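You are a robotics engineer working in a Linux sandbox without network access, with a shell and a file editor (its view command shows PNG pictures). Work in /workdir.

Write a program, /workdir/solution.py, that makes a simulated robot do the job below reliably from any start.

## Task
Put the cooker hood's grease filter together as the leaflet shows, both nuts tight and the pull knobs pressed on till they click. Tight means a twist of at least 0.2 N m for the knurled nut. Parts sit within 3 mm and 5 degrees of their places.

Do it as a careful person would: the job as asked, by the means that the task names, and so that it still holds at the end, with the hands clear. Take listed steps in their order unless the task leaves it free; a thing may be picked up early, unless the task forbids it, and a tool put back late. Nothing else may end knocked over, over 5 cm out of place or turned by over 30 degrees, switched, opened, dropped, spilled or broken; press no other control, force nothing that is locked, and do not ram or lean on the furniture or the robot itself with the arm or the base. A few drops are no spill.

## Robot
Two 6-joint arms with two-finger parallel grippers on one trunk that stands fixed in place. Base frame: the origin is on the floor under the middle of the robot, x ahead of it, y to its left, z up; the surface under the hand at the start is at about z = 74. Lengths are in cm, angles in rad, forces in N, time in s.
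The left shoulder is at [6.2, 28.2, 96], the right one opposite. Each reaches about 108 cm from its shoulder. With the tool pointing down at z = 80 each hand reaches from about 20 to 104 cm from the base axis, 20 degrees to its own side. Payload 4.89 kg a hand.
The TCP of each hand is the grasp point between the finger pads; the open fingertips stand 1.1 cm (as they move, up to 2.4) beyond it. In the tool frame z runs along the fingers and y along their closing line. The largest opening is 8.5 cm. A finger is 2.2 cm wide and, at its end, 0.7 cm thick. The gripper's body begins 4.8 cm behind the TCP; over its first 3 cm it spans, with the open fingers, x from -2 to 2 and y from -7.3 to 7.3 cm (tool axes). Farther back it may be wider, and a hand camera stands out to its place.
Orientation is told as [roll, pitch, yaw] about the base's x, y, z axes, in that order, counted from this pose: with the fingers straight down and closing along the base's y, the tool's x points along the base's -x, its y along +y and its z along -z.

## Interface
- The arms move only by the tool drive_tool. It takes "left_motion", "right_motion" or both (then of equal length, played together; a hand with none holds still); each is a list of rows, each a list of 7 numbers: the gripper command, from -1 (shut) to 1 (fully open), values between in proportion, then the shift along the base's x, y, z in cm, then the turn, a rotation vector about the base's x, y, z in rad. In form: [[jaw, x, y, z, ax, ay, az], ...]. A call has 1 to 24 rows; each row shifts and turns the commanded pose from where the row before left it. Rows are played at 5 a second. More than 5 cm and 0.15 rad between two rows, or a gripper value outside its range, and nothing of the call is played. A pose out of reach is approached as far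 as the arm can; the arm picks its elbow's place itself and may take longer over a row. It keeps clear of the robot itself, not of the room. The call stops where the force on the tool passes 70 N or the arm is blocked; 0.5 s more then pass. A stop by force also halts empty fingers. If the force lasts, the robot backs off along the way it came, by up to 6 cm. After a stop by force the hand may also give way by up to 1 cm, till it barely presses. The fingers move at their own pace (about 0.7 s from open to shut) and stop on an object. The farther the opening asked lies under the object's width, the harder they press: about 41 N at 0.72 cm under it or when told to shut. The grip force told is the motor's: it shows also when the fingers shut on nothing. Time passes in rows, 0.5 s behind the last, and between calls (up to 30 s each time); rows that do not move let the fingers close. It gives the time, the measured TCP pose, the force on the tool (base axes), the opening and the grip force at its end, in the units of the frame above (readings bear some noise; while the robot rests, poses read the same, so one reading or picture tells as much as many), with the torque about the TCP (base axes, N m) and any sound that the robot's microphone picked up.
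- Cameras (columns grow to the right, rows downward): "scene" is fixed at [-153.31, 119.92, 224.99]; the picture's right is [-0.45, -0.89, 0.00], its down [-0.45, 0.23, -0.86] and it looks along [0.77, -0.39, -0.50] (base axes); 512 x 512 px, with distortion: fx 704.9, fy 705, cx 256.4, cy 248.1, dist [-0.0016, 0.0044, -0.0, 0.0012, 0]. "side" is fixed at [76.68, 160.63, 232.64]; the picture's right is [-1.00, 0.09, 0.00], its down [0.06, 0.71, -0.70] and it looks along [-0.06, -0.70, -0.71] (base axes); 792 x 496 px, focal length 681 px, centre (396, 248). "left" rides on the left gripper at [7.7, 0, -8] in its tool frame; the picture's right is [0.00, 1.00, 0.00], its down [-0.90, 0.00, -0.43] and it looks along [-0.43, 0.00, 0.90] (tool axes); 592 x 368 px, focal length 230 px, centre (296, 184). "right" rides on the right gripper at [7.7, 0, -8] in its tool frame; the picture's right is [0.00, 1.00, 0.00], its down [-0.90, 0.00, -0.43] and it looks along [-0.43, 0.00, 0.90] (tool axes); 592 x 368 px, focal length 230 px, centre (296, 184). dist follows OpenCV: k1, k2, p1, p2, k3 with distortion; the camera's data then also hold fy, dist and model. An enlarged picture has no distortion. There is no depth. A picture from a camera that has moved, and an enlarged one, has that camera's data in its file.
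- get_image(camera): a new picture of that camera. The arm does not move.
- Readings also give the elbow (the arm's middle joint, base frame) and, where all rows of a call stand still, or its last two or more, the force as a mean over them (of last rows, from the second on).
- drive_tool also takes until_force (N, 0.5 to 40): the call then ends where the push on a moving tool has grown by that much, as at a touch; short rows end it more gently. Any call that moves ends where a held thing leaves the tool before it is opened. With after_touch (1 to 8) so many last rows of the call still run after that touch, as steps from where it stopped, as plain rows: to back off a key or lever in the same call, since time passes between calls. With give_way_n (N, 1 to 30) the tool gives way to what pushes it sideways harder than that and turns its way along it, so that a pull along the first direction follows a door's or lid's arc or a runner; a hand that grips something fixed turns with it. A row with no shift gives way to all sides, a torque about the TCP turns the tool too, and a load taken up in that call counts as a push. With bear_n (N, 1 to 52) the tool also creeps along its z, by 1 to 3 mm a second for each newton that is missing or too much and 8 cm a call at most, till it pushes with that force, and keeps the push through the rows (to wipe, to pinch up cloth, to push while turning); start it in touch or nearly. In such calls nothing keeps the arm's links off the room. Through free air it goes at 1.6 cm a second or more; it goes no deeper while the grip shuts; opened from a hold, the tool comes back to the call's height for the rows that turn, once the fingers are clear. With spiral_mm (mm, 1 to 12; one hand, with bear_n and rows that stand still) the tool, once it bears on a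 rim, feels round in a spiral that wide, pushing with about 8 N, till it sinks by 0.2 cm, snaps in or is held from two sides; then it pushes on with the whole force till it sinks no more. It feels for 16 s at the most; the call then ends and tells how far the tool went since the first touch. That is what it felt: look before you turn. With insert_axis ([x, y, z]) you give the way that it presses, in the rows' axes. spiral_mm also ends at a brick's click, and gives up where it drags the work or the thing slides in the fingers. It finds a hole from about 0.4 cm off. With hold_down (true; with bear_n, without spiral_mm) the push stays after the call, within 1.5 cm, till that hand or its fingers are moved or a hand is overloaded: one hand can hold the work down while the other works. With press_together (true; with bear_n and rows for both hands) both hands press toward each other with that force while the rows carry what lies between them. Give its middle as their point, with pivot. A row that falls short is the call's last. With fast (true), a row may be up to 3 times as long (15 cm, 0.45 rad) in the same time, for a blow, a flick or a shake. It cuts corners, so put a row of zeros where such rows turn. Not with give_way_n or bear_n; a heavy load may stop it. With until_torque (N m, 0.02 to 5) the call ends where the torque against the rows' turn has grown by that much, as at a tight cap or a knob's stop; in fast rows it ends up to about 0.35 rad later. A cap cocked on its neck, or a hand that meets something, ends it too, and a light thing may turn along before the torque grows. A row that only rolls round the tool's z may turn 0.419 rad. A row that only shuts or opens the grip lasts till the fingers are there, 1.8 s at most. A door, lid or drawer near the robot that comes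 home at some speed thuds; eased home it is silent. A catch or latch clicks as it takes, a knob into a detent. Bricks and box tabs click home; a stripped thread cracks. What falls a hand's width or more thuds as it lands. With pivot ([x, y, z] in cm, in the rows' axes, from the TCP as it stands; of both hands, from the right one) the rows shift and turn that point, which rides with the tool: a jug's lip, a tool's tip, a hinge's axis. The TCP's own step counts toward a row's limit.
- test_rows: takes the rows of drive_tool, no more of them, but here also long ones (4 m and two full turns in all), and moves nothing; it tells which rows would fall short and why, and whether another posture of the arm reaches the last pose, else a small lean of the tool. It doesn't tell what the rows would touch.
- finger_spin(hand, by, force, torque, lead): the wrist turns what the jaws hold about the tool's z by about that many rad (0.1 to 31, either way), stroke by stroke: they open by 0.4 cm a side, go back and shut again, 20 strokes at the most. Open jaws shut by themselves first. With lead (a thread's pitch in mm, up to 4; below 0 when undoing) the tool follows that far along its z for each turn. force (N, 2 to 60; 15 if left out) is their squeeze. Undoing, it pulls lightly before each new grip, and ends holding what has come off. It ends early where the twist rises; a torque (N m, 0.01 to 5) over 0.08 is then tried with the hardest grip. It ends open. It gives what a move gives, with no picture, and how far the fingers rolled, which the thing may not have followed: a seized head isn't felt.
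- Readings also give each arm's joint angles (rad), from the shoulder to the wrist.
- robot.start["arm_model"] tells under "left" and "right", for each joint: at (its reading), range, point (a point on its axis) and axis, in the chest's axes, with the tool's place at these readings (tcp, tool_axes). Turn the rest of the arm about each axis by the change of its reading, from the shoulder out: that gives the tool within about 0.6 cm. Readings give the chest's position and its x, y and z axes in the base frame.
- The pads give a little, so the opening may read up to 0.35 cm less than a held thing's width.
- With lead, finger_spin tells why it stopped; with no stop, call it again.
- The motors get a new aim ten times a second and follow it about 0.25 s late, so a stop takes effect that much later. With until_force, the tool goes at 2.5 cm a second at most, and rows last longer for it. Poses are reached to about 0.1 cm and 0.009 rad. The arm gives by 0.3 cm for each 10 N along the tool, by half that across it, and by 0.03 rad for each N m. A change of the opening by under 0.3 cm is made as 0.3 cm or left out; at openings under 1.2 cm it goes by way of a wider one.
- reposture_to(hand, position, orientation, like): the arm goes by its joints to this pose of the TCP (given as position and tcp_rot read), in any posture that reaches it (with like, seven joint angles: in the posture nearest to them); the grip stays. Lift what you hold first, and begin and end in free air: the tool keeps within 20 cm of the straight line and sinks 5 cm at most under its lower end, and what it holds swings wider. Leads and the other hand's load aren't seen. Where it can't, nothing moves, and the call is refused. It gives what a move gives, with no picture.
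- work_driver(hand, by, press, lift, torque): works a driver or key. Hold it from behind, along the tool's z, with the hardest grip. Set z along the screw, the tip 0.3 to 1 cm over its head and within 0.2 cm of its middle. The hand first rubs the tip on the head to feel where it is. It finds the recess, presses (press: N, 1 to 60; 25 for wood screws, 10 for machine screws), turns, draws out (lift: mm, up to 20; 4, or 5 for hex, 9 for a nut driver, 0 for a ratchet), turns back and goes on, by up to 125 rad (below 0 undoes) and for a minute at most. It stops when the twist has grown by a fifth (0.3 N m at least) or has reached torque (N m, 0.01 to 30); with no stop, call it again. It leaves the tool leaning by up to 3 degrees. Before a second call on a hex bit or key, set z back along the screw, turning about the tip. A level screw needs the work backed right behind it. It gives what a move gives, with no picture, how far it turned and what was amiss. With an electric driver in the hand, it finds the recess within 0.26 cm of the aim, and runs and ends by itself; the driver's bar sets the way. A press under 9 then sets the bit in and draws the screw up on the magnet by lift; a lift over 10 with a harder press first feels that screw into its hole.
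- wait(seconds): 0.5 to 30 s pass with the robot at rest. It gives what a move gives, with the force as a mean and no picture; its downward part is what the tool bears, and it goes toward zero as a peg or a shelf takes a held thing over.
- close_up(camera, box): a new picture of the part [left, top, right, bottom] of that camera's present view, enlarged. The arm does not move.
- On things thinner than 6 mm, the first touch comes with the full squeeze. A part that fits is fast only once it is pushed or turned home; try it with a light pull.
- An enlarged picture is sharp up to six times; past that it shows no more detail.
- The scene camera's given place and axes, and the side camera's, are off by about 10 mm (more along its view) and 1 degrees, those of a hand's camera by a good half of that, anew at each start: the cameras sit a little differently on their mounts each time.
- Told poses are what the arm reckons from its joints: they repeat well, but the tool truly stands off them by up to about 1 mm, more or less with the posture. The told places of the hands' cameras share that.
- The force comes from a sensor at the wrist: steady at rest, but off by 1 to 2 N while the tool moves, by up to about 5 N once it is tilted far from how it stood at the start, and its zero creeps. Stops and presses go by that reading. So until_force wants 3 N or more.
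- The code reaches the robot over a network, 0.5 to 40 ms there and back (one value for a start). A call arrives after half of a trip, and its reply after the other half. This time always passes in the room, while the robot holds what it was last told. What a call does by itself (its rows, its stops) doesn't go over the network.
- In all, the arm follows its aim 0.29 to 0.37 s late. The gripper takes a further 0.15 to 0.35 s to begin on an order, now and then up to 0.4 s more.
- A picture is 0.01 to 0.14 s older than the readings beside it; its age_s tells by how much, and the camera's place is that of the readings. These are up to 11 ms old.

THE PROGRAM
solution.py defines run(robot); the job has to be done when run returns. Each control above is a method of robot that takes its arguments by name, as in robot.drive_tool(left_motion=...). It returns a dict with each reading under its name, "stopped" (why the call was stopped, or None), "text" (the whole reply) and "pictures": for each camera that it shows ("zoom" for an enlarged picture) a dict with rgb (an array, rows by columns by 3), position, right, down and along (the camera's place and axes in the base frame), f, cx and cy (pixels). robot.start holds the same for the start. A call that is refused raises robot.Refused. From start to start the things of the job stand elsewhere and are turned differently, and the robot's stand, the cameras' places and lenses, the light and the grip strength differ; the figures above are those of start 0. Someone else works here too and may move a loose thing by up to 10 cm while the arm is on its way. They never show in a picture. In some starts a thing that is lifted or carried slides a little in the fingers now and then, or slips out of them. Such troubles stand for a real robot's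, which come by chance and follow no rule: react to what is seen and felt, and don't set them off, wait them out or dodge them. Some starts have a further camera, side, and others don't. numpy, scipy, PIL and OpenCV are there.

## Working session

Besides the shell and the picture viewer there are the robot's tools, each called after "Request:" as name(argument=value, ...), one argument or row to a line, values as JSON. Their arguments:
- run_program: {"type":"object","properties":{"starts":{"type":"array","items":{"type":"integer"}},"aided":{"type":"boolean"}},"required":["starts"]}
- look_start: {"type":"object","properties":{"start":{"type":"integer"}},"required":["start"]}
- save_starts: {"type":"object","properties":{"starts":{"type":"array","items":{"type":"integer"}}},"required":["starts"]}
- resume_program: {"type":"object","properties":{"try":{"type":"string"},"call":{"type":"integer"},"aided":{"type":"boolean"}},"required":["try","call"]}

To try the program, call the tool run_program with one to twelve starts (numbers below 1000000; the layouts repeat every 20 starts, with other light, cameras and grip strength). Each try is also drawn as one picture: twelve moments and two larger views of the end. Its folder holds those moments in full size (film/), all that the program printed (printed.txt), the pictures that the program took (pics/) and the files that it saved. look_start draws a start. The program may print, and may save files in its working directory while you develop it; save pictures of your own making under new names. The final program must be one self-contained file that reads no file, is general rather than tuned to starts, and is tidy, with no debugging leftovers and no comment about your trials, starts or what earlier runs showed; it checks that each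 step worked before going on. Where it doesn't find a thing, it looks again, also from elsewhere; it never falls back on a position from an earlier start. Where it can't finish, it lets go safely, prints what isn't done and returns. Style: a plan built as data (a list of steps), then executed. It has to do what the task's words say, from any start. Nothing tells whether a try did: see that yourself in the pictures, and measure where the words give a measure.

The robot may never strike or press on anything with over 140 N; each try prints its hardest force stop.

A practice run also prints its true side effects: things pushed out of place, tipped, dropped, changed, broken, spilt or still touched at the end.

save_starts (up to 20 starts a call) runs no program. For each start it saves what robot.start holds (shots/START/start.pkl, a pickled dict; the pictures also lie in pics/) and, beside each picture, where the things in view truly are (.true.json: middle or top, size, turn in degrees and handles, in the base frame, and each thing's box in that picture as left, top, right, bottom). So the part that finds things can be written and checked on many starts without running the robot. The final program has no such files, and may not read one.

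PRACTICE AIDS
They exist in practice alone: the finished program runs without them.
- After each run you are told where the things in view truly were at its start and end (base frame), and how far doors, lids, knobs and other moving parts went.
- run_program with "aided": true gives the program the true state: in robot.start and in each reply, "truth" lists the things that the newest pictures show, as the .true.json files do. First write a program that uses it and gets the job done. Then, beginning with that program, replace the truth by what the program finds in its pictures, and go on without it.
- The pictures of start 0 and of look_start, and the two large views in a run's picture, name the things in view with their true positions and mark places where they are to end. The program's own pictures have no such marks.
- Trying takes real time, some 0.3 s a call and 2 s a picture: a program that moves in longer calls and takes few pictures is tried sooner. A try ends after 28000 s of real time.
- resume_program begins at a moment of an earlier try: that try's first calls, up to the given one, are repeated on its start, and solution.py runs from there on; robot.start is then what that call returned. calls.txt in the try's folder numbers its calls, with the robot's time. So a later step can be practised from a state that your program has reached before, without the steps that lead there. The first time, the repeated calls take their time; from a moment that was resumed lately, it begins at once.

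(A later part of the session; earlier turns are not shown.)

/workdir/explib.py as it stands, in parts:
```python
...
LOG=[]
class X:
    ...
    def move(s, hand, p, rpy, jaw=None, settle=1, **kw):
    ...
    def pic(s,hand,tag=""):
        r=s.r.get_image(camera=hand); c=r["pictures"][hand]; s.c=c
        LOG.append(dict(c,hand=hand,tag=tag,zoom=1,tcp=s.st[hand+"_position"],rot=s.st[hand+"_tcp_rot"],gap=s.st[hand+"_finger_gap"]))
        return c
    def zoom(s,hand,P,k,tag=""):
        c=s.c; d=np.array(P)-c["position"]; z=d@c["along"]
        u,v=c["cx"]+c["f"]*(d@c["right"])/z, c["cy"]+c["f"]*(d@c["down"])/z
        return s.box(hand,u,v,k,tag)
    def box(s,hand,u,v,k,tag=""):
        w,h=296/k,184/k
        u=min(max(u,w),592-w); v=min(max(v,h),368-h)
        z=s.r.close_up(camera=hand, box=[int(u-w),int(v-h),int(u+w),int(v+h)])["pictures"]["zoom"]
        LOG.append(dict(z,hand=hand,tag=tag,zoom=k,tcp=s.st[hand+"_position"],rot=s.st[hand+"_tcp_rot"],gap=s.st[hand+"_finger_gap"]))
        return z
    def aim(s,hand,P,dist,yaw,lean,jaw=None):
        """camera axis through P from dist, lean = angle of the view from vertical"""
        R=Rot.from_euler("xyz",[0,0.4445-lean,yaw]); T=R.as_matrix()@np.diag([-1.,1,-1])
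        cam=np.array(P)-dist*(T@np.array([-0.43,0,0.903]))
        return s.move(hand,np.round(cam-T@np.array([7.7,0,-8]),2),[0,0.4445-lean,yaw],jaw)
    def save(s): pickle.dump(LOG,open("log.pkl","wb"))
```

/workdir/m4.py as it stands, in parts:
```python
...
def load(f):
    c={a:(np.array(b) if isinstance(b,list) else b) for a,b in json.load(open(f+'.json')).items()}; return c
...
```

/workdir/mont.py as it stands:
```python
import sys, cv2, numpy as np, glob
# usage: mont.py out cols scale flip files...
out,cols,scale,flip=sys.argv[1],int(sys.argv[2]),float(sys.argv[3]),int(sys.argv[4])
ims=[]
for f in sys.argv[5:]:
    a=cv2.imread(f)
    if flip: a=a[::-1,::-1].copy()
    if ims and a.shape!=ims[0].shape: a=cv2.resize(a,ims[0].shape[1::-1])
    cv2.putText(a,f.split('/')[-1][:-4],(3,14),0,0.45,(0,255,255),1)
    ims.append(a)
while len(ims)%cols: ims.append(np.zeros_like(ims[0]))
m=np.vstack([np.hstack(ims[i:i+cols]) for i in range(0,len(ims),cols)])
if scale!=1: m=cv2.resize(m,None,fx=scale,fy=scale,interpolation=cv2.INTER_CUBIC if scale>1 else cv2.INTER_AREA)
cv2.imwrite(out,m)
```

```bash
cd /workdir; head -32 runs/006_start0/printed.txt | cut -c1-260; cat > dump.py <<'E'
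import pickle, cv2, numpy as np, sys, os, shutil
L=pickle.load(open(sys.argv[1]+'/log.pkl','rb'))
shutil.rmtree('tmp/d',ignore_errors=True); os.makedirs('tmp/d')
for i,c in enumerate(L): cv2.imwrite(f'tmp/d/{i:02d}.png',(255*(c['rgb'][:,:,::-1]/255)**0.75).astype(np.uint8))
print(len(L))
E
python3 dump.py runs/006_start0; python3 mont.py tmp/a.png 3 0.8 0 tmp/d/{08,09,10,11,12,15,19,21,27}.png
```

```text
go [ 60  45 100] [0 0 0] (None, 2.0, [60.03, 45.01, 100.04], [-0.002, -0.002, 0.0], 'F', [0.0, -1.0, -0.2], 'M', [0.16, 0.01, 0.0], 8.53, 0.1) []
go [58.39 -4.96 85.  ] [0.    0.    1.577] (None, 5.3, [58.38, -4.9, 84.94], [0.005, 0.004, 1.576], 'F', [0.0, -0.4, 0.0], 'M', [0.07, 0.0, 0.01], 4.32, 0.1) []
   cam says [58.363 -4.924 85.008] [0.005  0.0042 1.5756]
(None, 6.9, [58.38, -4.93, 84.96], [0.005, 0.004, 1.574], 'F', [0.3, -0.8, 0.0], 'M', [0.12, 0.04, 0.01], 4.32, 0.0)
   cam says [58.375 -4.95  85.022] [0.0048 0.0037 1.5744]
go [58.39 -4.96 85.  ] [0.    0.    1.577] (None, 8.1, [58.38, -4.92, 84.96], [0.005, 0.004, 1.574], 'F', [0.2, -0.5, -0.2], 'M', [0.08, 0.03, 0.01], 4.32, 0.2) []
   cam says [58.365 -4.939 85.022] [0.0048 0.0036 1.5744]
go [58.39 -4.96 85.5 ] [0.    0.    1.577] (None, 9.2, [58.38, -4.97, 85.46], [0.003, 0.004, 1.574], 'F', [0.4, -0.3, -0.4], 'M', [0.04, 0.07, -0.01], 4.32, 0.0) []
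   cam says [58.366 -4.94  85.55 ] [0.0044 0.0038 1.5745]
go [58.39 -4.96 85.  ] [0.    0.    1.577] (None, 10.4, [58.4, -4.96, 84.94], [0.005, 0.004, 1.574], 'F', [0.7, -0.7, 0.1], 'M', [0.11, 0.1, 0.0], 4.32, 0.1) []
   cam says [58.364 -4.96  85.002] [0.0047 0.0037 1.5745]
(None, 12.0, [58.4, -4.96, 84.95], [0.005, 0.004, 1.574], 'F', [0.9, -0.5, 0.1], 'M', [0.08, 0.12, 0.0], 4.32, 0.1)
   cam says [58.365 -4.96  85.022] [0.0046 0.0037 1.5745]
go [58.39 -4.96 85.  ] [0.    0.    1.577] (None, 13.2, [58.4, -4.95, 84.95], [0.005, 0.004, 1.574], 'F', [0.7, -0.5, -0.4], 'M', [0.07, 0.1, 0.01], 4.32, 0.2) []
   cam says [58.365 -4.96  85.022] [0.0046 0.0037 1.5745]
go [58.39 -4.96 85.5 ] [0.    0.    1.577] (None, 14.3, [58.39, -4.97, 85.49], [0.003, 0.004, 1.574], 'F', [0.5, 0.2, -1.1], 'M', [-0.04, 0.09, 0.0], 4.32, 0.1) []
   cam says [58.37  -4.941 85.55 ] [0.0042 0.0039 1.5742]
go [58.39 -4.96 76.55] [0.    0.    1.577] (None, 16.3, [58.38, -5.01, 76.48], [0.005, 0.004, 1.574], 'F', [-0.6, -0.1, 1.0], 'M', [0.02, -0.08, 0.01], 4.32, 0.0) []
go [58.39 -4.96 76.55] [0.    0.    1.577] (None, 18.8, [58.38, -5.01, 76.48], [0.005, 0.004, 1.574], 'F', [0.2, 0.0, 0.9], 'M', [0.01, 0.03, 0.01], 0.0, 32.8) []
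go [58.39 -4.96 83.  ] [0.    0.    1.577] (None, 21.0, [58.4, -4.99, 82.99], [0.002, 0.002, 1.575], 'F', [0.1, 0.0, -0.8], 'M', [0.0, 0.03, -0.01], 0.0, 32.6) []
go [72.54  4.99 83.  ] [0.   0.   1.56] (None, 23.3, [72.49, 4.95, 82.95], [0.004, 0.004, 1.566], 'F', [-0.5, -0.6, 0.0], 'M', [0.08, -0.07, 0.0], 0.0, 32.1) []
   cam says [72.492  4.958 82.99 ] [0.0041 0.0052 1.5651]
go [72.54  4.99 81.8 ] [0.   0.   1.56] (None, 24.9, [72.49, 4.95, 81.77], [0.004, 0.004, 1.566], 'F', [-0.3, 0.2, -0.1], 'M', [-0.03, -0.03, 0.01], 0.0, 32.8) []
   cam says [72.474  4.95  81.86 ] [0.004  0.0052 1.5648]
go [72.54  4.99 78.6 ] [0.   0.   1.56] (None, 29.3, [72.56, 4.94, 78.56], [0.004, 0.004, 1.566], 'F', [0.0, 0.1, -0.2], 'M', [0.0, 0.0, 0.02], 0.0, 32.7) []
go [72.54  4.99 78.6 ] [0.   0.   1.56] (None, 31.4, [72.56, 4.94, 78.56], [0.003, 0.004, 1.557], 'F', [0.0, -0.4, 0.4], 'M', [0.04, 0.01, 0.02], 2.99, 0.1) []
go [72.54  4.99 90.  ] [0.   0.   1.56] (None, 33.0, [72.56, 4.95, 89.94], [0.0, 0.002, 1.557], 'F', [-0.1, 0.1, -0.3], 'M', [0.0, -0.01, 0.0], 2.99, 0.0) []
go [ 80.  -37.4  90. ] [0 0 0] (None, 36.3, [80.0, -37.4, 89.95], [0.002, 0.002, 0.002], 'F', [0.2, 0.4, -0.1], 'M', [-0.04, 0.03, 0.0], 4.67, 0.0) []
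go [ 89.  -37.4  80. ] [0 0 0] (None, 38.1, [88.97, -37.39, 79.85], [0.0, 0.002, 0.003], 'F', [0.9, -0.3, 0.3], 'M', [0.04, 0.11, 0.0], 4.67, 0.0) []
go [ 89.   -37.4   76.85] [0 0 0] (None, 39.8, [88.99, -37.39, 76.8], [0.0, 0.002, 0.002], 'F', [-0.4, -0.8, 0.2], 'M', [0.12, -0.06, 0.01], 4.67, 0.1) []
go [ 89.   -37.4   76.85] [0 0 0] (None, 42.4, [88.99, -37.39, 76.81], [0.0, 0.0, 0.002], 'F', [-0.8, -0.7, 0.2], 'M', [0.1, -0.11, 0.0], 2.52, 41.3) []
go [ 89.  -37.4  85. ] [0 0 0] (None, 44.4, [88.98, -37.4, 84.93], [0.0, 0.0, 0.002], 'F', [0.3, -0.1, -0.7], 'M', [0.02, 0.05, -0.02], 2.52, 40.8) []
30
```

View /workdir/tmp/a.png

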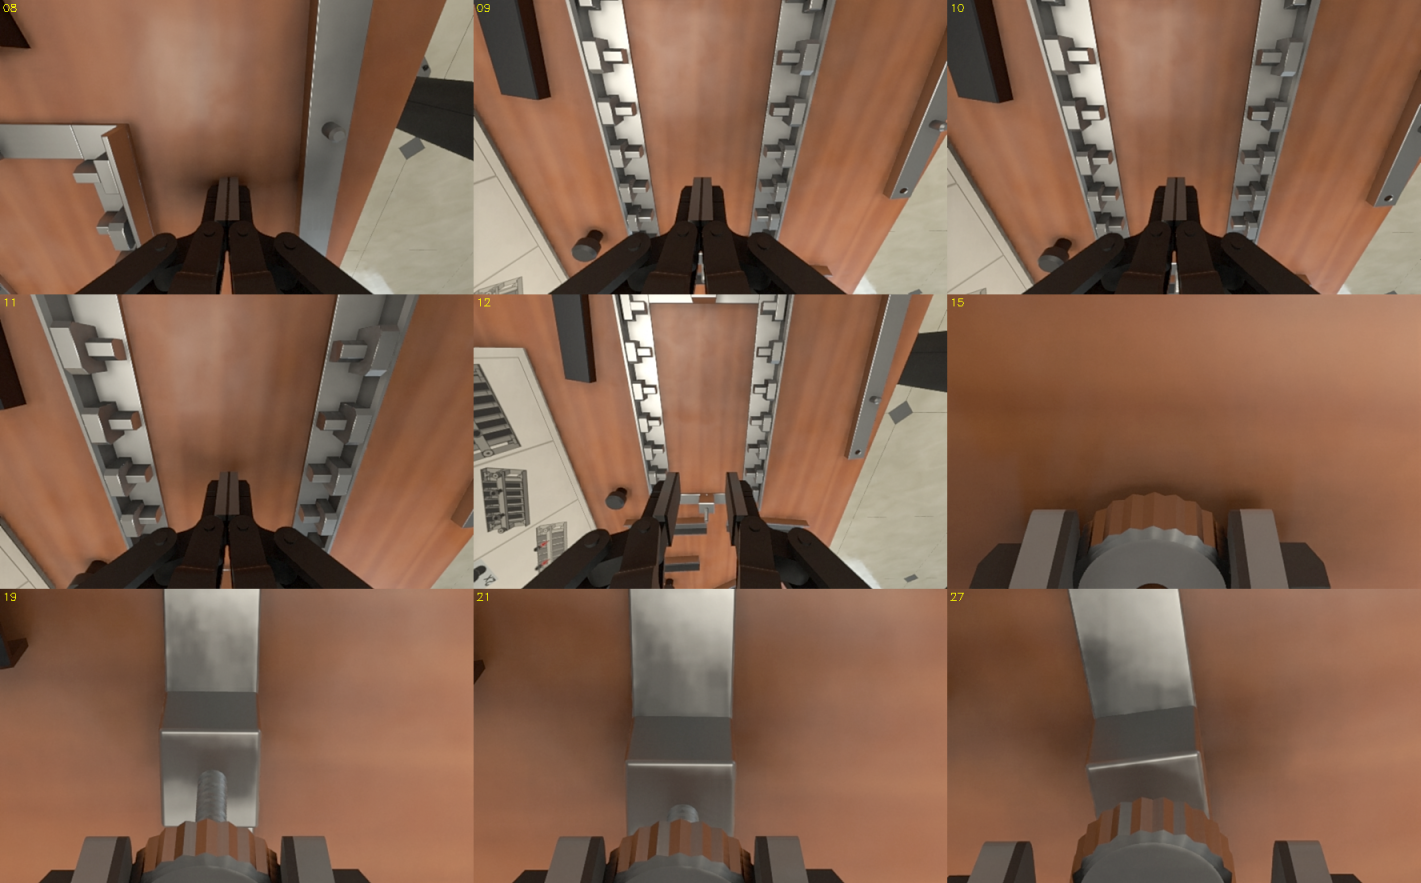

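```bash
cd /workdir; python3 mont.py tmp/a.png 3 0.6 0 tmp/d/{00,01,02,03,05,07}.png
```

```text
(no output)
```

View /workdir/tmp/a.png

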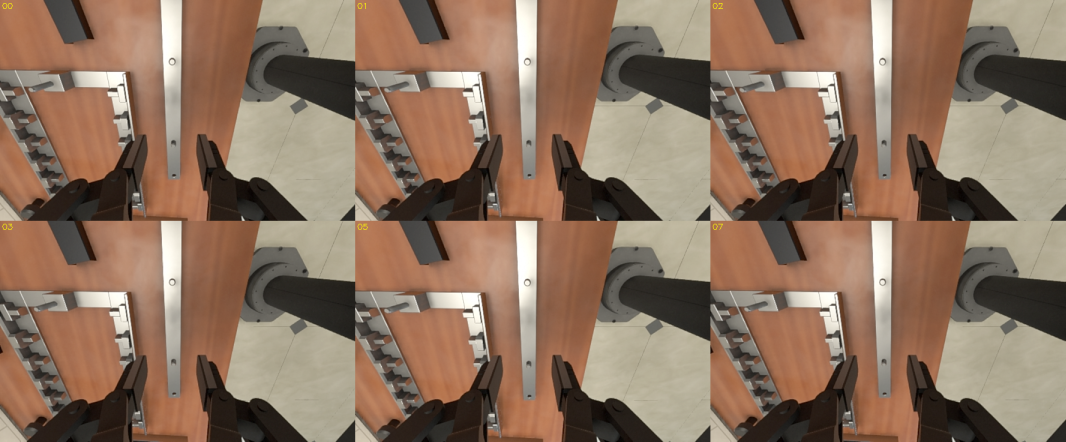

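```bash
cd /workdir; df -h . | tail -1
cat explib.py > solution.py; cat >> solution.py <<'E'
def both(x,pl,pr,rl,rr):
    st=x.st; rows={}; n=0; D={}
    for h,p,r in(("left",pl,rl),("right",pr,rr)):
        rv=(Rot.from_euler("xyz",r)*Rot.from_euler("xyz",st[h+"_tcp_rot"]).inv()).as_rotvec(); d=np.array(p)-st[h+"_position"]
        D[h]=np.r_[d,rv]; n=max(n,int(max(np.linalg.norm(d)/4,np.linalg.norm(rv)/0.14))+1)
    x.st=x.r.drive_tool(**{h+"_motion":[[1.0]+list(map(float,D[h]/n))]*n+[[1,0,0,0,0,0,0]] for h in D})
def run(robot):
    x=X(robot); tr=robot.start["truth"]
    things=tr["things"] if isinstance(tr,dict) else tr
    for px,pitch in((48,0),(66,0),(82,0),(84,-0.45)):
        both(x,[px,30,106],[px,-30,106],[0,pitch,0],[0,pitch,0])
        x.pic("left","survey"); x.pic("right","survey")
    both(x,[48,42,106],[48,-42,106],[0,0,0],[0,0,0])
    F=np.array([t for t in things if t["name"]=="filter frame"][0]["centre"]); F[2]=75
    for h,s in(("left",1),("right",-1)):
        for yaw,lean,dist in [(0,0.4,27),(-1.3*s,0.55,27),(0,0.75,25),(1.0*s,0.4,27)]:
            x.aim(h,F+[2,0,0] if yaw==0 else F,dist,yaw,lean); x.pic(h,"frame"); x.box(h,296,150,1.5,"frame")
        for n in (("grease trough","pull knob") if s>0 else ("baffle","knurled nut","clamp bar")):
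            T=sorted([t for t in things if t["name"]==n],key=lambda t:t["centre"][0])
            if not T: continue
            t=T[0]; yaw=np.radians(t["yaw"]+(0 if n=="clamp bar" else 90)); yaw=(yaw+np.pi/2)%np.pi-np.pi/2
            if "k" in n: yaw=0
            x.move(h,[t["centre"][0],t["centre"][1],86],[0,0,yaw],0.2); x.pic(h,n); x.zoom(h,t["centre"],5 if "k" in n else 1.5,n)
        x.move(h,[48,42*s,106],[0,0,0],1)
    for c in LOG: c["rgb"]=cv2.imencode(".png",c["rgb"])[1]
    x.save(); pickle.dump(things,open("things.pkl","wb"))
E
```

```text
/dev/vda        252G  1.7G   80G   3% /
```

Request:
run_program(
  starts=[2,3,6,7,9,12,14,15,17,18],
  aided=true,
)

```text
start 2: the program ran to its end; ended at 56 s after 54 calls; force stops 0; side effects: none; picture: runs/007_start2/film.png
truly, at the start (base frame, cm): filter frame middle [69.3, 6.6, 76.4], turned -83.0 degrees; grease trough middle [61.7, 26.8, 74.7], turned -92.0 degrees; grease trough middle [61.0, 32.5, 74.7], turned -90.0 degrees; grease trough middle [58.3, 41.3, 74.7], turned -122.0 degrees; grease trough middle [77.8, 25.7, 74.7], turned -94.0 degrees; grease trough middle [75.8, 39.1, 74.7], turned -137.0 degrees; grease trough middle [80.3, 52.6, 74.7], turned 115.0 degrees; baffle middle [62.9, -13.4, 74.7], turned -85.0 degrees; baffle middle [68.5, -21.4, 74.7], turned -82.0 degrees; baffle middle [63.8, -31.6, 74.7], turned -60.0 degrees; baffle middle [90.0, -11.0, 74.7], turned 176.0 degrees; baffle middle [82.9, -21.4, 74.7], turned -179.0 degrees; clamp bar middle [53.6, 6.1, 75.0], turned 97.0 degrees; knurled nut middle [78.4, -32.6, 74.7], turned 93.0 degrees; pull knob middle [86.2, 16.0, 75.4], turned 83.0 degrees; knurled nut middle [89.0, -25.3,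 74.7], turned 153.0 degrees
truly, at the end (base frame, cm): filter frame middle [69.3, 6.6, 76.4], turned -83.0 degrees; grease trough middle [61.7, 26.8, 74.7], turned -92.0 degrees; grease trough middle [61.0, 32.5, 74.7], turned -90.0 degrees; grease trough middle [58.3, 41.3, 74.7], turned -122.0 degrees; grease trough middle [77.8, 25.7, 74.7], turned -94.0 degrees; grease trough middle [75.8, 39.1, 74.7], turned -137.0 degrees; grease trough middle [80.3, 52.6, 74.7], turned 115.0 degrees; baffle middle [62.9, -13.4, 74.7], turned -85.0 degrees; baffle middle [68.5, -21.4, 74.7], turned -82.0 degrees; baffle middle [63.8, -31.6, 74.7], turned -60.0 degrees; baffle middle [90.0, -11.0, 74.7], turned 176.0 degrees; baffle middle [82.9, -21.4, 74.7], turned -179.0 degrees; clamp bar middle [53.6, 6.1, 75.0], turned 97.0 degrees; knurled nut middle [78.4, -32.6, 74.7], turned 93.0 degrees; pull knob middle [86.2, 16.0, 75.4], turned 83.0 degrees; knurled nut middle [89.0, -25.3, 74.7], turned 153.0 degrees
move [68.12  6.6  91.54] [0, 0.044499999999999984, 0] -> None [68.15, 6.59, 91.52] [0.002, 0.042, -0.003] 8.53 [-0.4, 0.0, 0.0]
move [67.8  12.01 90.88] [0, -0.10550000000000004, -1.3] -> None [67.76, 11.95, 90.96] [0.0, -0.103, -1.3] 8.53 [-0.3, -0.3, -0.2]
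move [64.01  6.6  87.98] [0, -0.3055, 0] -> None [63.91, 6.69, 87.92] [0.0, -0.302, 0.004] 8.53 [1.4, -0.5, 1.2]
move [67.58  3.93 91.54] [0, 0.044499999999999984, 1.0] -> None [67.6, 3.87, 91.53] [0.004, 0.041, 1.002] 8.53 [-0.2, 0.2, -0.6]
move [58.3, 41.3, 86] [0, 0, np.float64(-0.5585053606381853)] -> None [58.32, 41.33, 86.02] [0.0, 0.0, -0.562] 5.12 [-0.3, -0.2, -0.4]
move [86.2, 16.0, 86] [0, 0, 0] -> None [86.29, 16.0, 85.96] [-0.001, 0.004, 0.002] 5.12 [-0.4, 0.2, -0.1]
move [48, 42, 106] [0, 0, 0] -> None [47.91, 42.02, 106.0] [-0.004, -0.002, 0.002] 8.53 [0.2, -0.2, -0.6]
move [68.12  6.6  91.54] [0, 0.044499999999999984, 0] -> None [68.04, 6.55, 91.49] [-0.004, 0.049, 0.0] 8.53 [-0.3, 0.3, 0.3]
move [67.8   1.19 90.88] [0, -0.10550000000000004, 1.3] -> None [67.91, 1.09, 90.91] [0.003, -0.103, 1.297] 8.53 [0.1, 0.1, -0.1]
move [64.01  6.6  87.98] [0, -0.3055, 0] -> None [63.99, 6.63, 88.05] [0.0, -0.311, -0.005] 8.53 [-0.5, 0.6, -0.4]
move [67.58  9.27 91.54] [0, 0.044499999999999984, -1.0] -> None [67.58, 9.28, 91.53] [0.0, 0.047, -1.0] 8.53 [-0.7, -0.4, -0.5]
move [62.9, -13.4, 86] [0, 0, np.float64(0.08726646259971638)] -> None [62.95, -13.43, 86.03] [0.0, 0.0, 0.092] 5.12 [-0.5, 0.3, 0.3]
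move [78.4, -32.6, 86] [0, 0, 0] -> None [78.45, -32.67, 86.04] [0.0, 0.001, 0.0] 5.12 [-0.5, 0.5, -0.3]
move [53.6, 6.1, 86] [0, 0, np.float64(-1.4486232791552935)] -> None [53.6, 6.14, 86.03] [0.002, 0.003, -1.45] 5.12 [0.1, 0.4, -0.1]
move [48, -42, 106] [0, 0, 0] -> None [47.91, -41.99, 106.01] [-0.003, -0.002, -0.004] 8.53 [-0.4, 0.5, -0.4]

start 3: the program ran to its end; ended at 55 s after 54 calls; force stops 0; side effects: none; picture: runs/007_start3/film.png
truly, at the start (base frame, cm): filter frame middle [69.4, -1.7, 76.4], turned -90.0 degrees; grease trough middle [52.9, 18.7, 74.7], turned -83.0 degrees; grease trough middle [55.3, 25.0, 74.7], turned 81.0 degrees; grease trough middle [57.1, 36.8, 74.7], turned -179.0 degrees; grease trough middle [70.1, 19.0, 74.7], turned -85.0 degrees; grease trough middle [95.7, 28.0, 74.7], turned 172.0 degrees; grease trough middle [74.0, 29.4, 74.7], turned 43.0 degrees; baffle middle [61.6, -21.3, 74.7], turned 96.0 degrees; baffle middle [72.8, -39.6, 74.7], turned -133.0 degrees; baffle middle [54.6, -35.2, 74.7], turned -20.0 degrees; baffle middle [69.2, -28.6, 74.7], turned -85.0 degrees; baffle middle [88.3, -40.0, 74.7], turned -173.0 degrees; clamp bar middle [48.8, -2.3, 75.0], turned -93.0 degrees; knurled nut middle [62.5, -38.8, 74.7], turned 175.0 degrees; pull knob middle [75.2, 46.2, 75.4], turned 79.0 degrees; knurled nut middle [81.9, -8.4, 74.7], turned 134.0 degrees
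truly, at the end (base frame, cm): filter frame middle [69.4, -1.7, 76.4], turned -90.0 degrees; grease trough middle [52.9, 18.7, 74.7], turned -83.0 degrees; grease trough middle [55.3, 25.0, 74.7], turned 81.0 degrees; grease trough middle [57.1, 36.8, 74.7], turned -179.0 degrees; grease trough middle [70.1, 19.0, 74.7], turned -85.0 degrees; grease trough middle [95.7, 28.0, 74.7], turned 172.0 degrees; grease trough middle [74.0, 29.4, 74.7], turned 43.0 degrees; baffle middle [61.6, -21.3, 74.7], turned 96.0 degrees; baffle middle [72.8, -39.6, 74.7], turned -133.0 degrees; baffle middle [54.6, -35.2, 74.7], turned -20.0 degrees; baffle middle [69.2, -28.6, 74.7], turned -85.0 degrees; baffle middle [88.3, -40.0, 74.7], turned -173.0 degrees; clamp bar middle [48.8, -2.3, 75.0], turned -93.0 degrees; knurled nut middle [62.5, -38.8, 74.7], turned 175.0 degrees; pull knob middle [75.2, 46.2, 75.4], turned 79.0 degrees; knurled nut middle [81.9, -8.4, 74.7], turned 134.0 degrees
move [68.22 -1.7  91.54] [0, 0.044499999999999984, 0] -> None [68.22, -1.8, 91.55] [-0.002, 0.042, -0.001] 8.53 [-0.1, 0.6, -0.2]
move [67.9   3.71 90.88] [0, -0.10550000000000004, -1.3] -> None [68.0, 3.72, 90.83] [0.0, -0.103, -1.297] 8.53 [0.4, -0.3, -0.3]
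move [64.11 -1.7  87.98] [0, -0.3055, 0] -> None [64.04, -1.6, 88.04] [-0.002, -0.307, -0.003] 8.53 [-1.0, 0.1, -0.2]
move [67.68 -4.37 91.54] [0, 0.044499999999999984, 1.0] -> None [67.72, -4.48, 91.6] [0.003, 0.047, 0.998] 8.53 [0.3, 0.2, -0.1]
move [52.9, 18.7, 86] [0, 0, np.float64(0.12217304763960302)] -> None [52.94, 18.76, 85.97] [-0.002, 0.0, 0.127] 5.13 [0.2, 0.0, -0.1]
move [75.2, 46.2, 86] [0, 0, 0] -> None [75.17, 46.19, 86.01] [0.0, -0.005, -0.004] 5.13 [0.1, 0.3, 0.1]
move [48, 42, 106] [0, 0, 0] -> None [47.99, 41.97, 105.97] [0.002, 0.0, 0.003] 8.53 [0.2, 0.3, -0.1]
move [68.22 -1.7  91.54] [0, 0.044499999999999984, 0] -> None [68.24, -1.78, 91.52] [0.0, 0.04, -0.002] 8.53 [0.1, 0.0, -0.7]
move [67.9  -7.11 90.88] [0, -0.10550000000000004, 1.3] -> None [67.97, -7.08, 90.99] [-0.002, -0.101, 1.299] 8.53 [-0.2, 0.7, 0.3]
move [64.11 -1.7  87.98] [0, -0.3055, 0] -> None [64.09, -1.7, 87.89] [-0.002, -0.302, 0.004] 8.53 [0.3, -0.1, 0.8]
move [67.68  0.97 91.54] [0, 0.044499999999999984, -1.0] -> None [67.62, 0.93, 91.65] [0.003, 0.044, -1.005] 8.53 [0.1, -0.3, -0.8]
move [54.6, -35.2, 86] [0, 0, np.float64(1.2217304763960306)] -> None [54.74, -35.23, 86.04] [-0.002, -0.002, 1.227] 5.13 [0.2, 0.6, 0.2]
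move [62.5, -38.8, 86] [0, 0, 0] -> None [62.49, -38.8, 86.03] [0.002, -0.002, -0.005] 5.13 [-0.3, 0.1, 0.0]
move [48.8, -2.3, 86] [0, 0, np.float64(1.5184364492350664)] -> None [48.79, -2.31, 85.99] [0.002, 0.002, 1.524] 5.13 [0.4, 0.0, -0.3]
move [48, -42, 106] [0, 0, 0] -> None [47.93, -42.0, 106.03] [-0.002, 0.0, -0.004] 8.53 [0.6, 0.1, -0.3]

start 6: the program ran to its end; ended at 52 s after 54 calls; force stops 0; side effects: none; picture: runs/007_start6/film.png
truly, at the start (base frame, cm): filter frame middle [70.6, 5.7, 76.4], turned -93.0 degrees; grease trough middle [66.1, 54.1, 74.7], turned -86.0 degrees; grease trough middle [52.8, 4.4, 74.7], turned 178.0 degrees; grease trough middle [67.8, 37.4, 74.7], turned -66.0 degrees; grease trough middle [85.1, 25.5, 74.7], turned -85.0 degrees; grease trough middle [62.3, 47.4, 74.7], turned 74.0 degrees; grease trough middle [85.3, 44.6, 74.7], turned 104.0 degrees; baffle middle [60.5, -15.7, 74.7], turned -97.0 degrees; baffle middle [69.0, -21.7, 74.7], turned -95.0 degrees; baffle middle [70.9, -33.9, 74.7], turned -160.0 degrees; baffle middle [80.5, -14.3, 74.7], turned -82.0 degrees; baffle middle [95.3, -30.1, 74.7], turned -46.0 degrees; clamp bar middle [57.7, 6.0, 75.0], turned -90.0 degrees; knurled nut middle [88.5, -2.4, 74.7], turned -69.0 degrees; pull knob middle [53.8, 25.2, 75.4], turned -65.0 degrees; knurled nut middle [52.9, -31.8, 74.7], turned -14.0 degrees
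truly, at the end (base frame, cm): filter frame middle [70.6, 5.7, 76.4], turned -93.0 degrees; grease trough middle [66.1, 54.1, 74.7], turned -86.0 degrees; grease trough middle [52.8, 4.4, 74.7], turned 178.0 degrees; grease trough middle [67.8, 37.4, 74.7], turned -66.0 degrees; grease trough middle [85.1, 25.5, 74.7], turned -85.0 degrees; grease trough middle [62.3, 47.4, 74.7], turned 74.0 degrees; grease trough middle [85.3, 44.6, 74.7], turned 104.0 degrees; baffle middle [60.5, -15.7, 74.7], turned -97.0 degrees; baffle middle [69.0, -21.7, 74.7], turned -95.0 degrees; baffle middle [70.9, -33.9, 74.7], turned -160.0 degrees; baffle middle [80.5, -14.3, 74.7], turned -82.0 degrees; baffle middle [95.3, -30.1, 74.7], turned -46.0 degrees; clamp bar middle [57.7, 6.0, 75.0], turned -90.0 degrees; knurled nut middle [88.5, -2.4, 74.7], turned -69.0 degrees; pull knob middle [53.8, 25.2, 75.4], turned -65.0 degrees; knurled nut middle [52.9, -31.8, 74.7], turned -14.0 degrees
move [69.42  5.7  91.54] [0, 0.044499999999999984, 0] -> None [69.51, 5.71, 91.58] [0.0, 0.045, 0.002] 8.53 [-0.5, -0.1, 0.2]
move [69.1  11.11 90.88] [0, -0.10550000000000004, -1.3] -> None [69.05, 11.13, 90.9] [-0.002, -0.103, -1.298] 8.53 [-0.5, -0.4, 0.1]
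move [65.31  5.7  87.98] [0, -0.3055, 0] -> None [65.34, 5.7, 88.02] [0.003, -0.307, -0.004] 8.53 [-0.5, 0.6, -0.6]
move [68.88  3.03 91.54] [0, 0.044499999999999984, 1.0] -> None [68.85, 3.03, 91.53] [0.0, 0.045, 1.002] 8.53 [-0.2, -0.2, -0.3]
move [52.8, 4.4, 86] [0, 0, np.float64(1.5358897417550104)] -> None [52.83, 4.43, 85.98] [0.003, 0.003, 1.532] 5.13 [0.6, -0.6, 0.4]
move [53.8, 25.2, 86] [0, 0, 0] -> None [53.85, 25.22, 85.99] [-0.002, -0.007, 0.001] 5.13 [-0.3, -0.2, -0.4]
move [48, 42, 106] [0, 0, 0] -> None [47.95, 42.05, 105.98] [0.002, 0.007, 0.0] 8.53 [-0.3, -0.2, -0.3]
move [69.42  5.7  91.54] [0, 0.044499999999999984, 0] -> None [69.47, 5.79, 91.55] [0.002, 0.049, -0.002] 8.53 [0.0, 0.1, -0.3]
move [69.1   0.29 90.88] [0, -0.10550000000000004, 1.3] -> None [69.12, 0.22, 90.82] [0.003, -0.107, 1.301] 8.53 [0.3, 0.3, 0.4]
move [65.31  5.7  87.98] [0, -0.3055, 0] -> None [65.34, 5.74, 88.06] [0.005, -0.305, 0.0] 8.53 [0.1, 1.0, -1.1]
move [68.88  8.37 91.54] [0, 0.044499999999999984, -1.0] -> None [68.77, 8.39, 91.56] [-0.009, 0.04, -1.003] 8.53 [0.1, 0.0, 0.1]
move [60.5, -15.7, 86] [0, 0, np.float64(-0.12217304763960302)] -> None [60.52, -15.68, 86.06] [0.007, 0.005, -0.124] 5.13 [0.1, 0.4, 0.0]
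move [52.9, -31.8, 86] [0, 0, 0] -> None [52.97, -31.81, 85.98] [-0.002, 0.002, 0.004] 5.13 [0.3, 0.3, -0.2]
move [57.7, 6.0, 86] [0, 0, np.float64(-1.5707963267948966)] -> None [57.58, 5.99, 85.98] [0.002, -0.005, -1.573] 5.13 [-0.1, -0.5, -0.4]
move [48, -42, 106] [0, 0, 0] -> None [48.08, -41.98, 106.02] [0.002, 0.002, 0.0] 8.53 [0.5, 0.0, 0.0]

start 7: the program ran to its end; ended at 57 s after 54 calls; force stops 0; side effects: none; picture: runs/007_start7/film.png
truly, at the start (base frame, cm): filter frame middle [70.5, 7.6, 76.4], turned -86.0 degrees; grease trough middle [68.7, 31.0, 74.7], turned -84.0 degrees; grease trough middle [61.0, 37.5, 74.7], turned -90.0 degrees; grease trough middle [64.1, 48.1, 74.7], turned 162.0 degrees; grease trough middle [87.6, 15.2, 74.7], turned 10.0 degrees; grease trough middle [84.4, 44.7, 74.7], turned 73.0 degrees; grease trough middle [61.6, 63.0, 74.7], turned -60.0 degrees; baffle middle [60.5, -11.0, 74.7], turned -90.0 degrees; baffle middle [55.9, -24.2, 74.7], turned 165.0 degrees; baffle middle [69.6, -33.9, 74.7], turned 112.0 degrees; baffle middle [91.8, -27.5, 74.7], turned 43.0 degrees; baffle middle [84.8, -16.4, 74.7], turned -89.0 degrees; clamp bar middle [52.8, 13.0, 75.0], turned -94.0 degrees; knurled nut middle [69.5, -20.9, 74.7], turned 97.0 degrees; pull knob middle [96.9, 41.0, 75.4], turned 140.0 degrees; knurled nut middle [83.6, 0.2, 74.7], turned -12.0 degrees
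truly, at the end (base frame, cm): filter frame middle [70.5, 7.6, 76.4], turned -86.0 degrees; grease trough middle [68.7, 31.0, 74.7], turned -84.0 degrees; grease trough middle [61.0, 37.5, 74.7], turned -90.0 degrees; grease trough middle [64.1, 48.1, 74.7], turned 162.0 degrees; grease trough middle [87.6, 15.2, 74.7], turned 10.0 degrees; grease trough middle [84.4, 44.7, 74.7], turned 73.0 degrees; grease trough middle [61.6, 63.0, 74.7], turned -60.0 degrees; baffle middle [60.5, -11.0, 74.7], turned -90.0 degrees; baffle middle [55.9, -24.2, 74.7], turned 165.0 degrees; baffle middle [69.6, -33.9, 74.7], turned 112.0 degrees; baffle middle [91.8, -27.5, 74.7], turned 43.0 degrees; baffle middle [84.8, -16.4, 74.7], turned -89.0 degrees; clamp bar middle [52.8, 13.0, 75.0], turned -94.0 degrees; knurled nut middle [69.5, -20.9, 74.7], turned 97.0 degrees; pull knob middle [96.9, 41.0, 75.4], turned 140.0 degrees; knurled nut middle [83.6, 0.2, 74.7], turned -12.0 degrees
move [69.32  7.6  91.54] [0, 0.044499999999999984, 0] -> None [69.31, 7.5, 91.58] [0.0, 0.048, 0.005] 8.53 [-0.5, 0.3, -0.4]
move [69.   13.01 90.88] [0, -0.10550000000000004, -1.3] -> None [69.02, 13.08, 90.94] [0.004, -0.101, -1.305] 8.53 [1.0, -0.5, -0.6]
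move [65.21  7.6  87.98] [0, -0.3055, 0] -> None [65.21, 7.58, 87.88] [-0.004, -0.312, 0.005] 8.53 [0.7, -0.7, -1.6]
move [68.78  4.93 91.54] [0, 0.044499999999999984, 1.0] -> None [68.87, 4.97, 91.58] [-0.004, 0.049, 0.997] 8.53 [0.3, 0.3, -0.3]
move [61.0, 37.5, 86] [0, 0, np.float64(0.0)] -> None [60.98, 37.42, 86.0] [0.004, -0.001, 0.003] 5.13 [0.2, -0.6, -0.1]
move [96.9, 41.0, 86] [0, 0, 0] -> None [96.88, 41.05, 85.94] [0.002, 0.002, -0.004] 5.13 [0.9, -0.7, -0.4]
move [48, 42, 106] [0, 0, 0] -> None [48.03, 42.01, 105.95] [-0.002, 0.0, 0.005] 8.53 [-0.1, -0.7, -0.1]
move [69.32  7.6  91.54] [0, 0.044499999999999984, 0] -> None [69.28, 7.54, 91.5] [-0.009, 0.042, -0.002] 8.53 [0.0, -0.2, 0.0]
move [69.    2.19 90.88] [0, -0.10550000000000004, 1.3] -> None [69.05, 2.29, 90.98] [0.003, -0.104, 1.304] 8.53 [-0.8, 0.2, -0.3]
move [65.21  7.6  87.98] [0, -0.3055, 0] -> None [65.2, 7.53, 87.93] [0.003, -0.311, -0.002] 8.53 [-0.8, 0.1, -0.1]
move [68.78 10.27 91.54] [0, 0.044499999999999984, -1.0] -> None [68.76, 10.26, 91.58] [0.0, 0.053, -1.003] 8.53 [-0.2, 0.1, -0.1]
move [55.9, -24.2, 86] [0, 0, np.float64(1.3089969389957474)] -> None [55.88, -24.24, 85.93] [-0.003, 0.0, 1.311] 5.13 [-0.1, 0.5, -0.1]
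move [69.5, -20.9, 86] [0, 0, 0] -> None [69.52, -20.93, 86.06] [0.0, 0.002, 0.0] 5.13 [-0.5, 0.5, -0.2]
move [52.8, 13.0, 86] [0, 0, np.float64(1.5009831567151233)] -> None [52.74, 12.98, 85.93] [0.005, -0.001, 1.499] 5.13 [-0.6, -0.2, -0.1]
move [48, -42, 106] [0, 0, 0] -> None [47.93, -42.12, 106.05] [-0.003, -0.003, 0.002] 8.53 [-0.3, -0.1, 0.1]

start 9: the program ran to its end; ended at 55 s after 54 calls; force stops 0; side effects: none; picture: runs/007_start9/film.png
truly, at the start (base frame, cm): filter frame middle [57.5, 7.6, 76.4], turned -97.0 degrees; grease trough middle [37.9, 15.6, 74.7], turned -11.0 degrees; grease trough middle [52.0, 51.3, 74.7], turned -112.0 degrees; grease trough middle [72.3, 54.4, 74.7], turned 75.0 degrees; grease trough middle [68.6, 26.6, 74.7], turned -93.0 degrees; grease trough middle [53.5, 38.2, 74.7], turned 86.0 degrees; grease trough middle [82.4, 36.1, 74.7], turned 135.0 degrees; baffle middle [73.2, 3.0, 74.7], turned 18.0 degrees; baffle middle [56.9, -23.5, 74.7], turned -72.0 degrees; baffle middle [44.3, -36.9, 74.7], turned 153.0 degrees; baffle middle [60.8, -13.1, 74.7], turned -78.0 degrees; baffle middle [73.6, -36.1, 74.7], turned 2.0 degrees; clamp bar middle [43.3, 11.9, 75.0], turned 89.0 degrees; knurled nut middle [75.5, -24.0, 74.7], turned 89.0 degrees; pull knob middle [63.9, 46.6, 75.4], turned -9.0 degrees; knurled nut middle [41.2, -10.3, 74.7], turned -90.0 degrees
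truly, at the end (base frame, cm): filter frame middle [57.5, 7.6, 76.4], turned -97.0 degrees; grease trough middle [37.9, 15.6, 74.7], turned -11.0 degrees; grease trough middle [52.0, 51.3, 74.7], turned -112.0 degrees; grease trough middle [72.3, 54.4, 74.7], turned 75.0 degrees; grease trough middle [68.6, 26.6, 74.7], turned -93.0 degrees; grease trough middle [53.5, 38.2, 74.7], turned 86.0 degrees; grease trough middle [82.4, 36.1, 74.7], turned 135.0 degrees; baffle middle [73.2, 3.0, 74.7], turned 18.0 degrees; baffle middle [56.9, -23.5, 74.7], turned -72.0 degrees; baffle middle [44.3, -36.9, 74.7], turned 153.0 degrees; baffle middle [60.8, -13.1, 74.7], turned -78.0 degrees; baffle middle [73.6, -36.1, 74.7], turned 2.0 degrees; clamp bar middle [43.3, 11.9, 75.0], turned 89.0 degrees; knurled nut middle [75.5, -24.0, 74.7], turned 89.0 degrees; pull knob middle [63.9, 46.6, 75.4], turned -9.0 degrees; knurled nut middle [41.2, -10.3, 74.7], turned -90.0 degrees
move [56.32  7.6  91.54] [0, 0.044499999999999984, 0] -> None [56.36, 7.55, 91.51] [0.0, 0.046, 0.005] 8.5 [-0.3, -0.2, 0.3]
move [56.   13.01 90.88] [0, -0.10550000000000004, -1.3] -> None [55.91, 13.03, 90.95] [-0.004, -0.107, -1.302] 8.5 [-0.5, 0.2, -0.5]
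move [52.21  7.6  87.98] [0, -0.3055, 0] -> None [52.27, 7.66, 87.98] [0.005, -0.306, -0.002] 8.5 [0.6, -0.8, -1.1]
move [55.78  4.93 91.54] [0, 0.044499999999999984, 1.0] -> None [55.78, 4.97, 91.55] [-0.002, 0.047, 1.004] 8.5 [-0.5, 0.4, -0.5]
move [37.9, 15.6, 86] [0, 0, np.float64(1.3788101090755203)] -> None [37.86, 15.55, 86.06] [0.0, -0.002, 1.382] 5.11 [-0.2, -0.2, -0.3]
move [63.9, 46.6, 86] [0, 0, 0] -> None [63.99, 46.58, 85.85] [-0.002, 0.005, -0.002] 5.11 [-0.9, 0.2, -0.2]
move [48, 42, 106] [0, 0, 0] -> None [47.98, 42.01, 106.08] [0.0, 0.0, -0.002] 8.5 [0.0, -0.3, -0.3]
move [56.32  7.6  91.54] [0, 0.044499999999999984, 0] -> None [56.34, 7.57, 91.5] [0.0, 0.044, 0.003] 8.5 [-0.8, 0.4, 0.5]
move [56.    2.19 90.88] [0, -0.10550000000000004, 1.3] -> None [56.05, 2.12, 90.93] [0.003, -0.106, 1.3] 8.5 [-0.1, 1.0, 0.7]
move [52.21  7.6  87.98] [0, -0.3055, 0] -> None [52.22, 7.67, 87.92] [0.001, -0.304, -0.003] 8.5 [-0.4, 0.2, 0.7]
move [55.78 10.27 91.54] [0, 0.044499999999999984, -1.0] -> None [55.86, 10.21, 91.57] [-0.003, 0.042, -1.001] 8.5 [-0.5, 0.3, -0.6]
move [44.3, -36.9, 86] [0, 0, np.float64(1.0995574287564276)] -> None [44.27, -36.85, 85.93] [0.0, 0.0, 1.1] 5.11 [-0.3, 0.1, -0.2]
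move [41.2, -10.3, 86] [0, 0, 0] -> None [41.27, -10.22, 85.99] [0.003, -0.004, 0.0] 5.11 [-0.3, -0.7, 0.0]
move [43.3, 11.9, 86] [0, 0, np.float64(1.5533430342749535)] -> None [43.3, 11.85, 85.99] [0.0, 0.007, 1.555] 5.11 [-0.5, -0.1, 0.3]
move [48, -42, 106] [0, 0, 0] -> None [47.91, -42.08, 105.94] [-0.002, 0.002, -0.002] 8.5 [-1.1, 0.6, -0.2]

start 12: the program ran to its end; ended at 53 s after 54 calls; force stops 0; side effects: none; picture: runs/007_start12/film.png
truly, at the start (base frame, cm): filter frame middle [71.0, 0.3, 76.4], turned -86.0 degrees; grease trough middle [61.7, 21.2, 74.7], turned -92.0 degrees; grease trough middle [66.9, 39.5, 74.7], turned 91.0 degrees; grease trough middle [58.9, 31.2, 74.7], turned 122.0 degrees; grease trough middle [77.7, 21.1, 74.7], turned -105.0 degrees; grease trough middle [78.6, 28.4, 74.7], turned -94.0 degrees; grease trough middle [76.2, 34.4, 74.7], turned -94.0 degrees; baffle middle [61.3, -20.6, 74.7], turned -71.0 degrees; baffle middle [60.5, -27.5, 74.7], turned -90.0 degrees; baffle middle [73.0, -37.5, 74.7], turned 79.0 degrees; baffle middle [82.0, -19.4, 74.7], turned -85.0 degrees; baffle middle [89.9, -27.4, 74.7], turned 78.0 degrees; clamp bar middle [55.2, 1.2, 75.0], turned -100.0 degrees; knurled nut middle [84.5, -7.2, 74.7], turned 56.0 degrees; pull knob middle [74.5, 46.0, 75.4], turned 129.0 degrees; knurled nut middle [86.1, -36.1, 74.7], turned -140.0 degrees
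truly, at the end (base frame, cm): filter frame middle [71.0, 0.3, 76.4], turned -86.0 degrees; grease trough middle [61.7, 21.2, 74.7], turned -92.0 degrees; grease trough middle [66.9, 39.5, 74.7], turned 91.0 degrees; grease trough middle [58.9, 31.2, 74.7], turned 122.0 degrees; grease trough middle [77.7, 21.1, 74.7], turned -105.0 degrees; grease trough middle [78.6, 28.4, 74.7], turned -94.0 degrees; grease trough middle [76.2, 34.4, 74.7], turned -94.0 degrees; baffle middle [61.3, -20.6, 74.7], turned -71.0 degrees; baffle middle [60.5, -27.5, 74.7], turned -90.0 degrees; baffle middle [73.0, -37.5, 74.7], turned 79.0 degrees; baffle middle [82.0, -19.4, 74.7], turned -85.0 degrees; baffle middle [89.9, -27.4, 74.7], turned 78.0 degrees; clamp bar middle [55.2, 1.2, 75.0], turned -100.0 degrees; knurled nut middle [84.5, -7.2, 74.7], turned 56.0 degrees; pull knob middle [74.5, 46.0, 75.4], turned 129.0 degrees; knurled nut middle [86.1, -36.1, 74.7], turned -140.0 degrees
move [69.82  0.3  91.54] [0, 0.044499999999999984, 0] -> None [69.9, 0.37, 91.5] [0.003, 0.053, 0.002] 8.53 [0.1, -0.1, -0.2]
move [69.5   5.71 90.88] [0, -0.10550000000000004, -1.3] -> None [69.46, 5.69, 90.98] [0.0, -0.11, -1.306] 8.53 [0.3, -0.7, -0.1]
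move [65.71  0.3  87.98] [0, -0.3055, 0] -> None [65.67, 0.31, 87.93] [0.0, -0.305, 0.004] 8.53 [0.8, 0.0, -0.2]
move [69.28 -2.37 91.54] [0, 0.044499999999999984, 1.0] -> None [69.23, -2.45, 91.55] [0.002, 0.044, 1.002] 8.53 [0.2, 0.1, -0.6]
move [58.9, 31.2, 86] [0, 0, np.float64(0.5585053606381853)] -> None [58.89, 31.18, 85.97] [-0.006, 0.0, 0.564] 5.12 [0.6, -0.8, -0.2]
move [74.5, 46.0, 86] [0, 0, 0] -> None [74.49, 46.06, 85.98] [0.003, 0.002, -0.002] 5.12 [0.2, 0.0, -0.1]
move [48, 42, 106] [0, 0, 0] -> None [48.02, 42.02, 105.99] [0.003, 0.0, -0.007] 8.53 [0.7, 0.0, -0.4]
move [69.82  0.3  91.54] [0, 0.044499999999999984, 0] -> None [69.84, 0.27, 91.55] [0.003, 0.046, -0.004] 8.53 [-0.3, 0.2, 0.0]
move [69.5  -5.11 90.88] [0, -0.10550000000000004, 1.3] -> None [69.53, -5.21, 90.94] [0.0, -0.11, 1.302] 8.53 [-0.5, -0.4, 0.0]
move [65.71  0.3  87.98] [0, -0.3055, 0] -> None [65.74, 0.36, 87.94] [0.0, -0.302, 0.002] 8.53 [0.8, -0.6, 0.5]
move [69.28  2.97 91.54] [0, 0.044499999999999984, -1.0] -> None [69.29, 3.0, 91.48] [-0.003, 0.044, -1.005] 8.53 [-0.3, -0.7, 0.0]
move [60.5, -27.5, 86] [0, 0, np.float64(0.0)] -> None [60.44, -27.5, 86.08] [0.007, -0.003, 0.004] 5.12 [0.0, 0.2, 0.1]
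move [84.5, -7.2, 86] [0, 0, 0] -> None [84.52, -7.18, 85.93] [0.0, 0.005, 0.002] 5.12 [-0.4, -0.5, -0.5]
move [55.2, 1.2, 86] [0, 0, np.float64(1.3962634015954638)] -> None [55.21, 1.26, 86.05] [-0.007, 0.0, 1.391] 5.12 [0.2, -0.5, -0.1]
move [48, -42, 106] [0, 0, 0] -> None [48.05, -42.1, 105.93] [0.003, 0.0, 0.002] 8.53 [-0.2, -0.1, 0.0]

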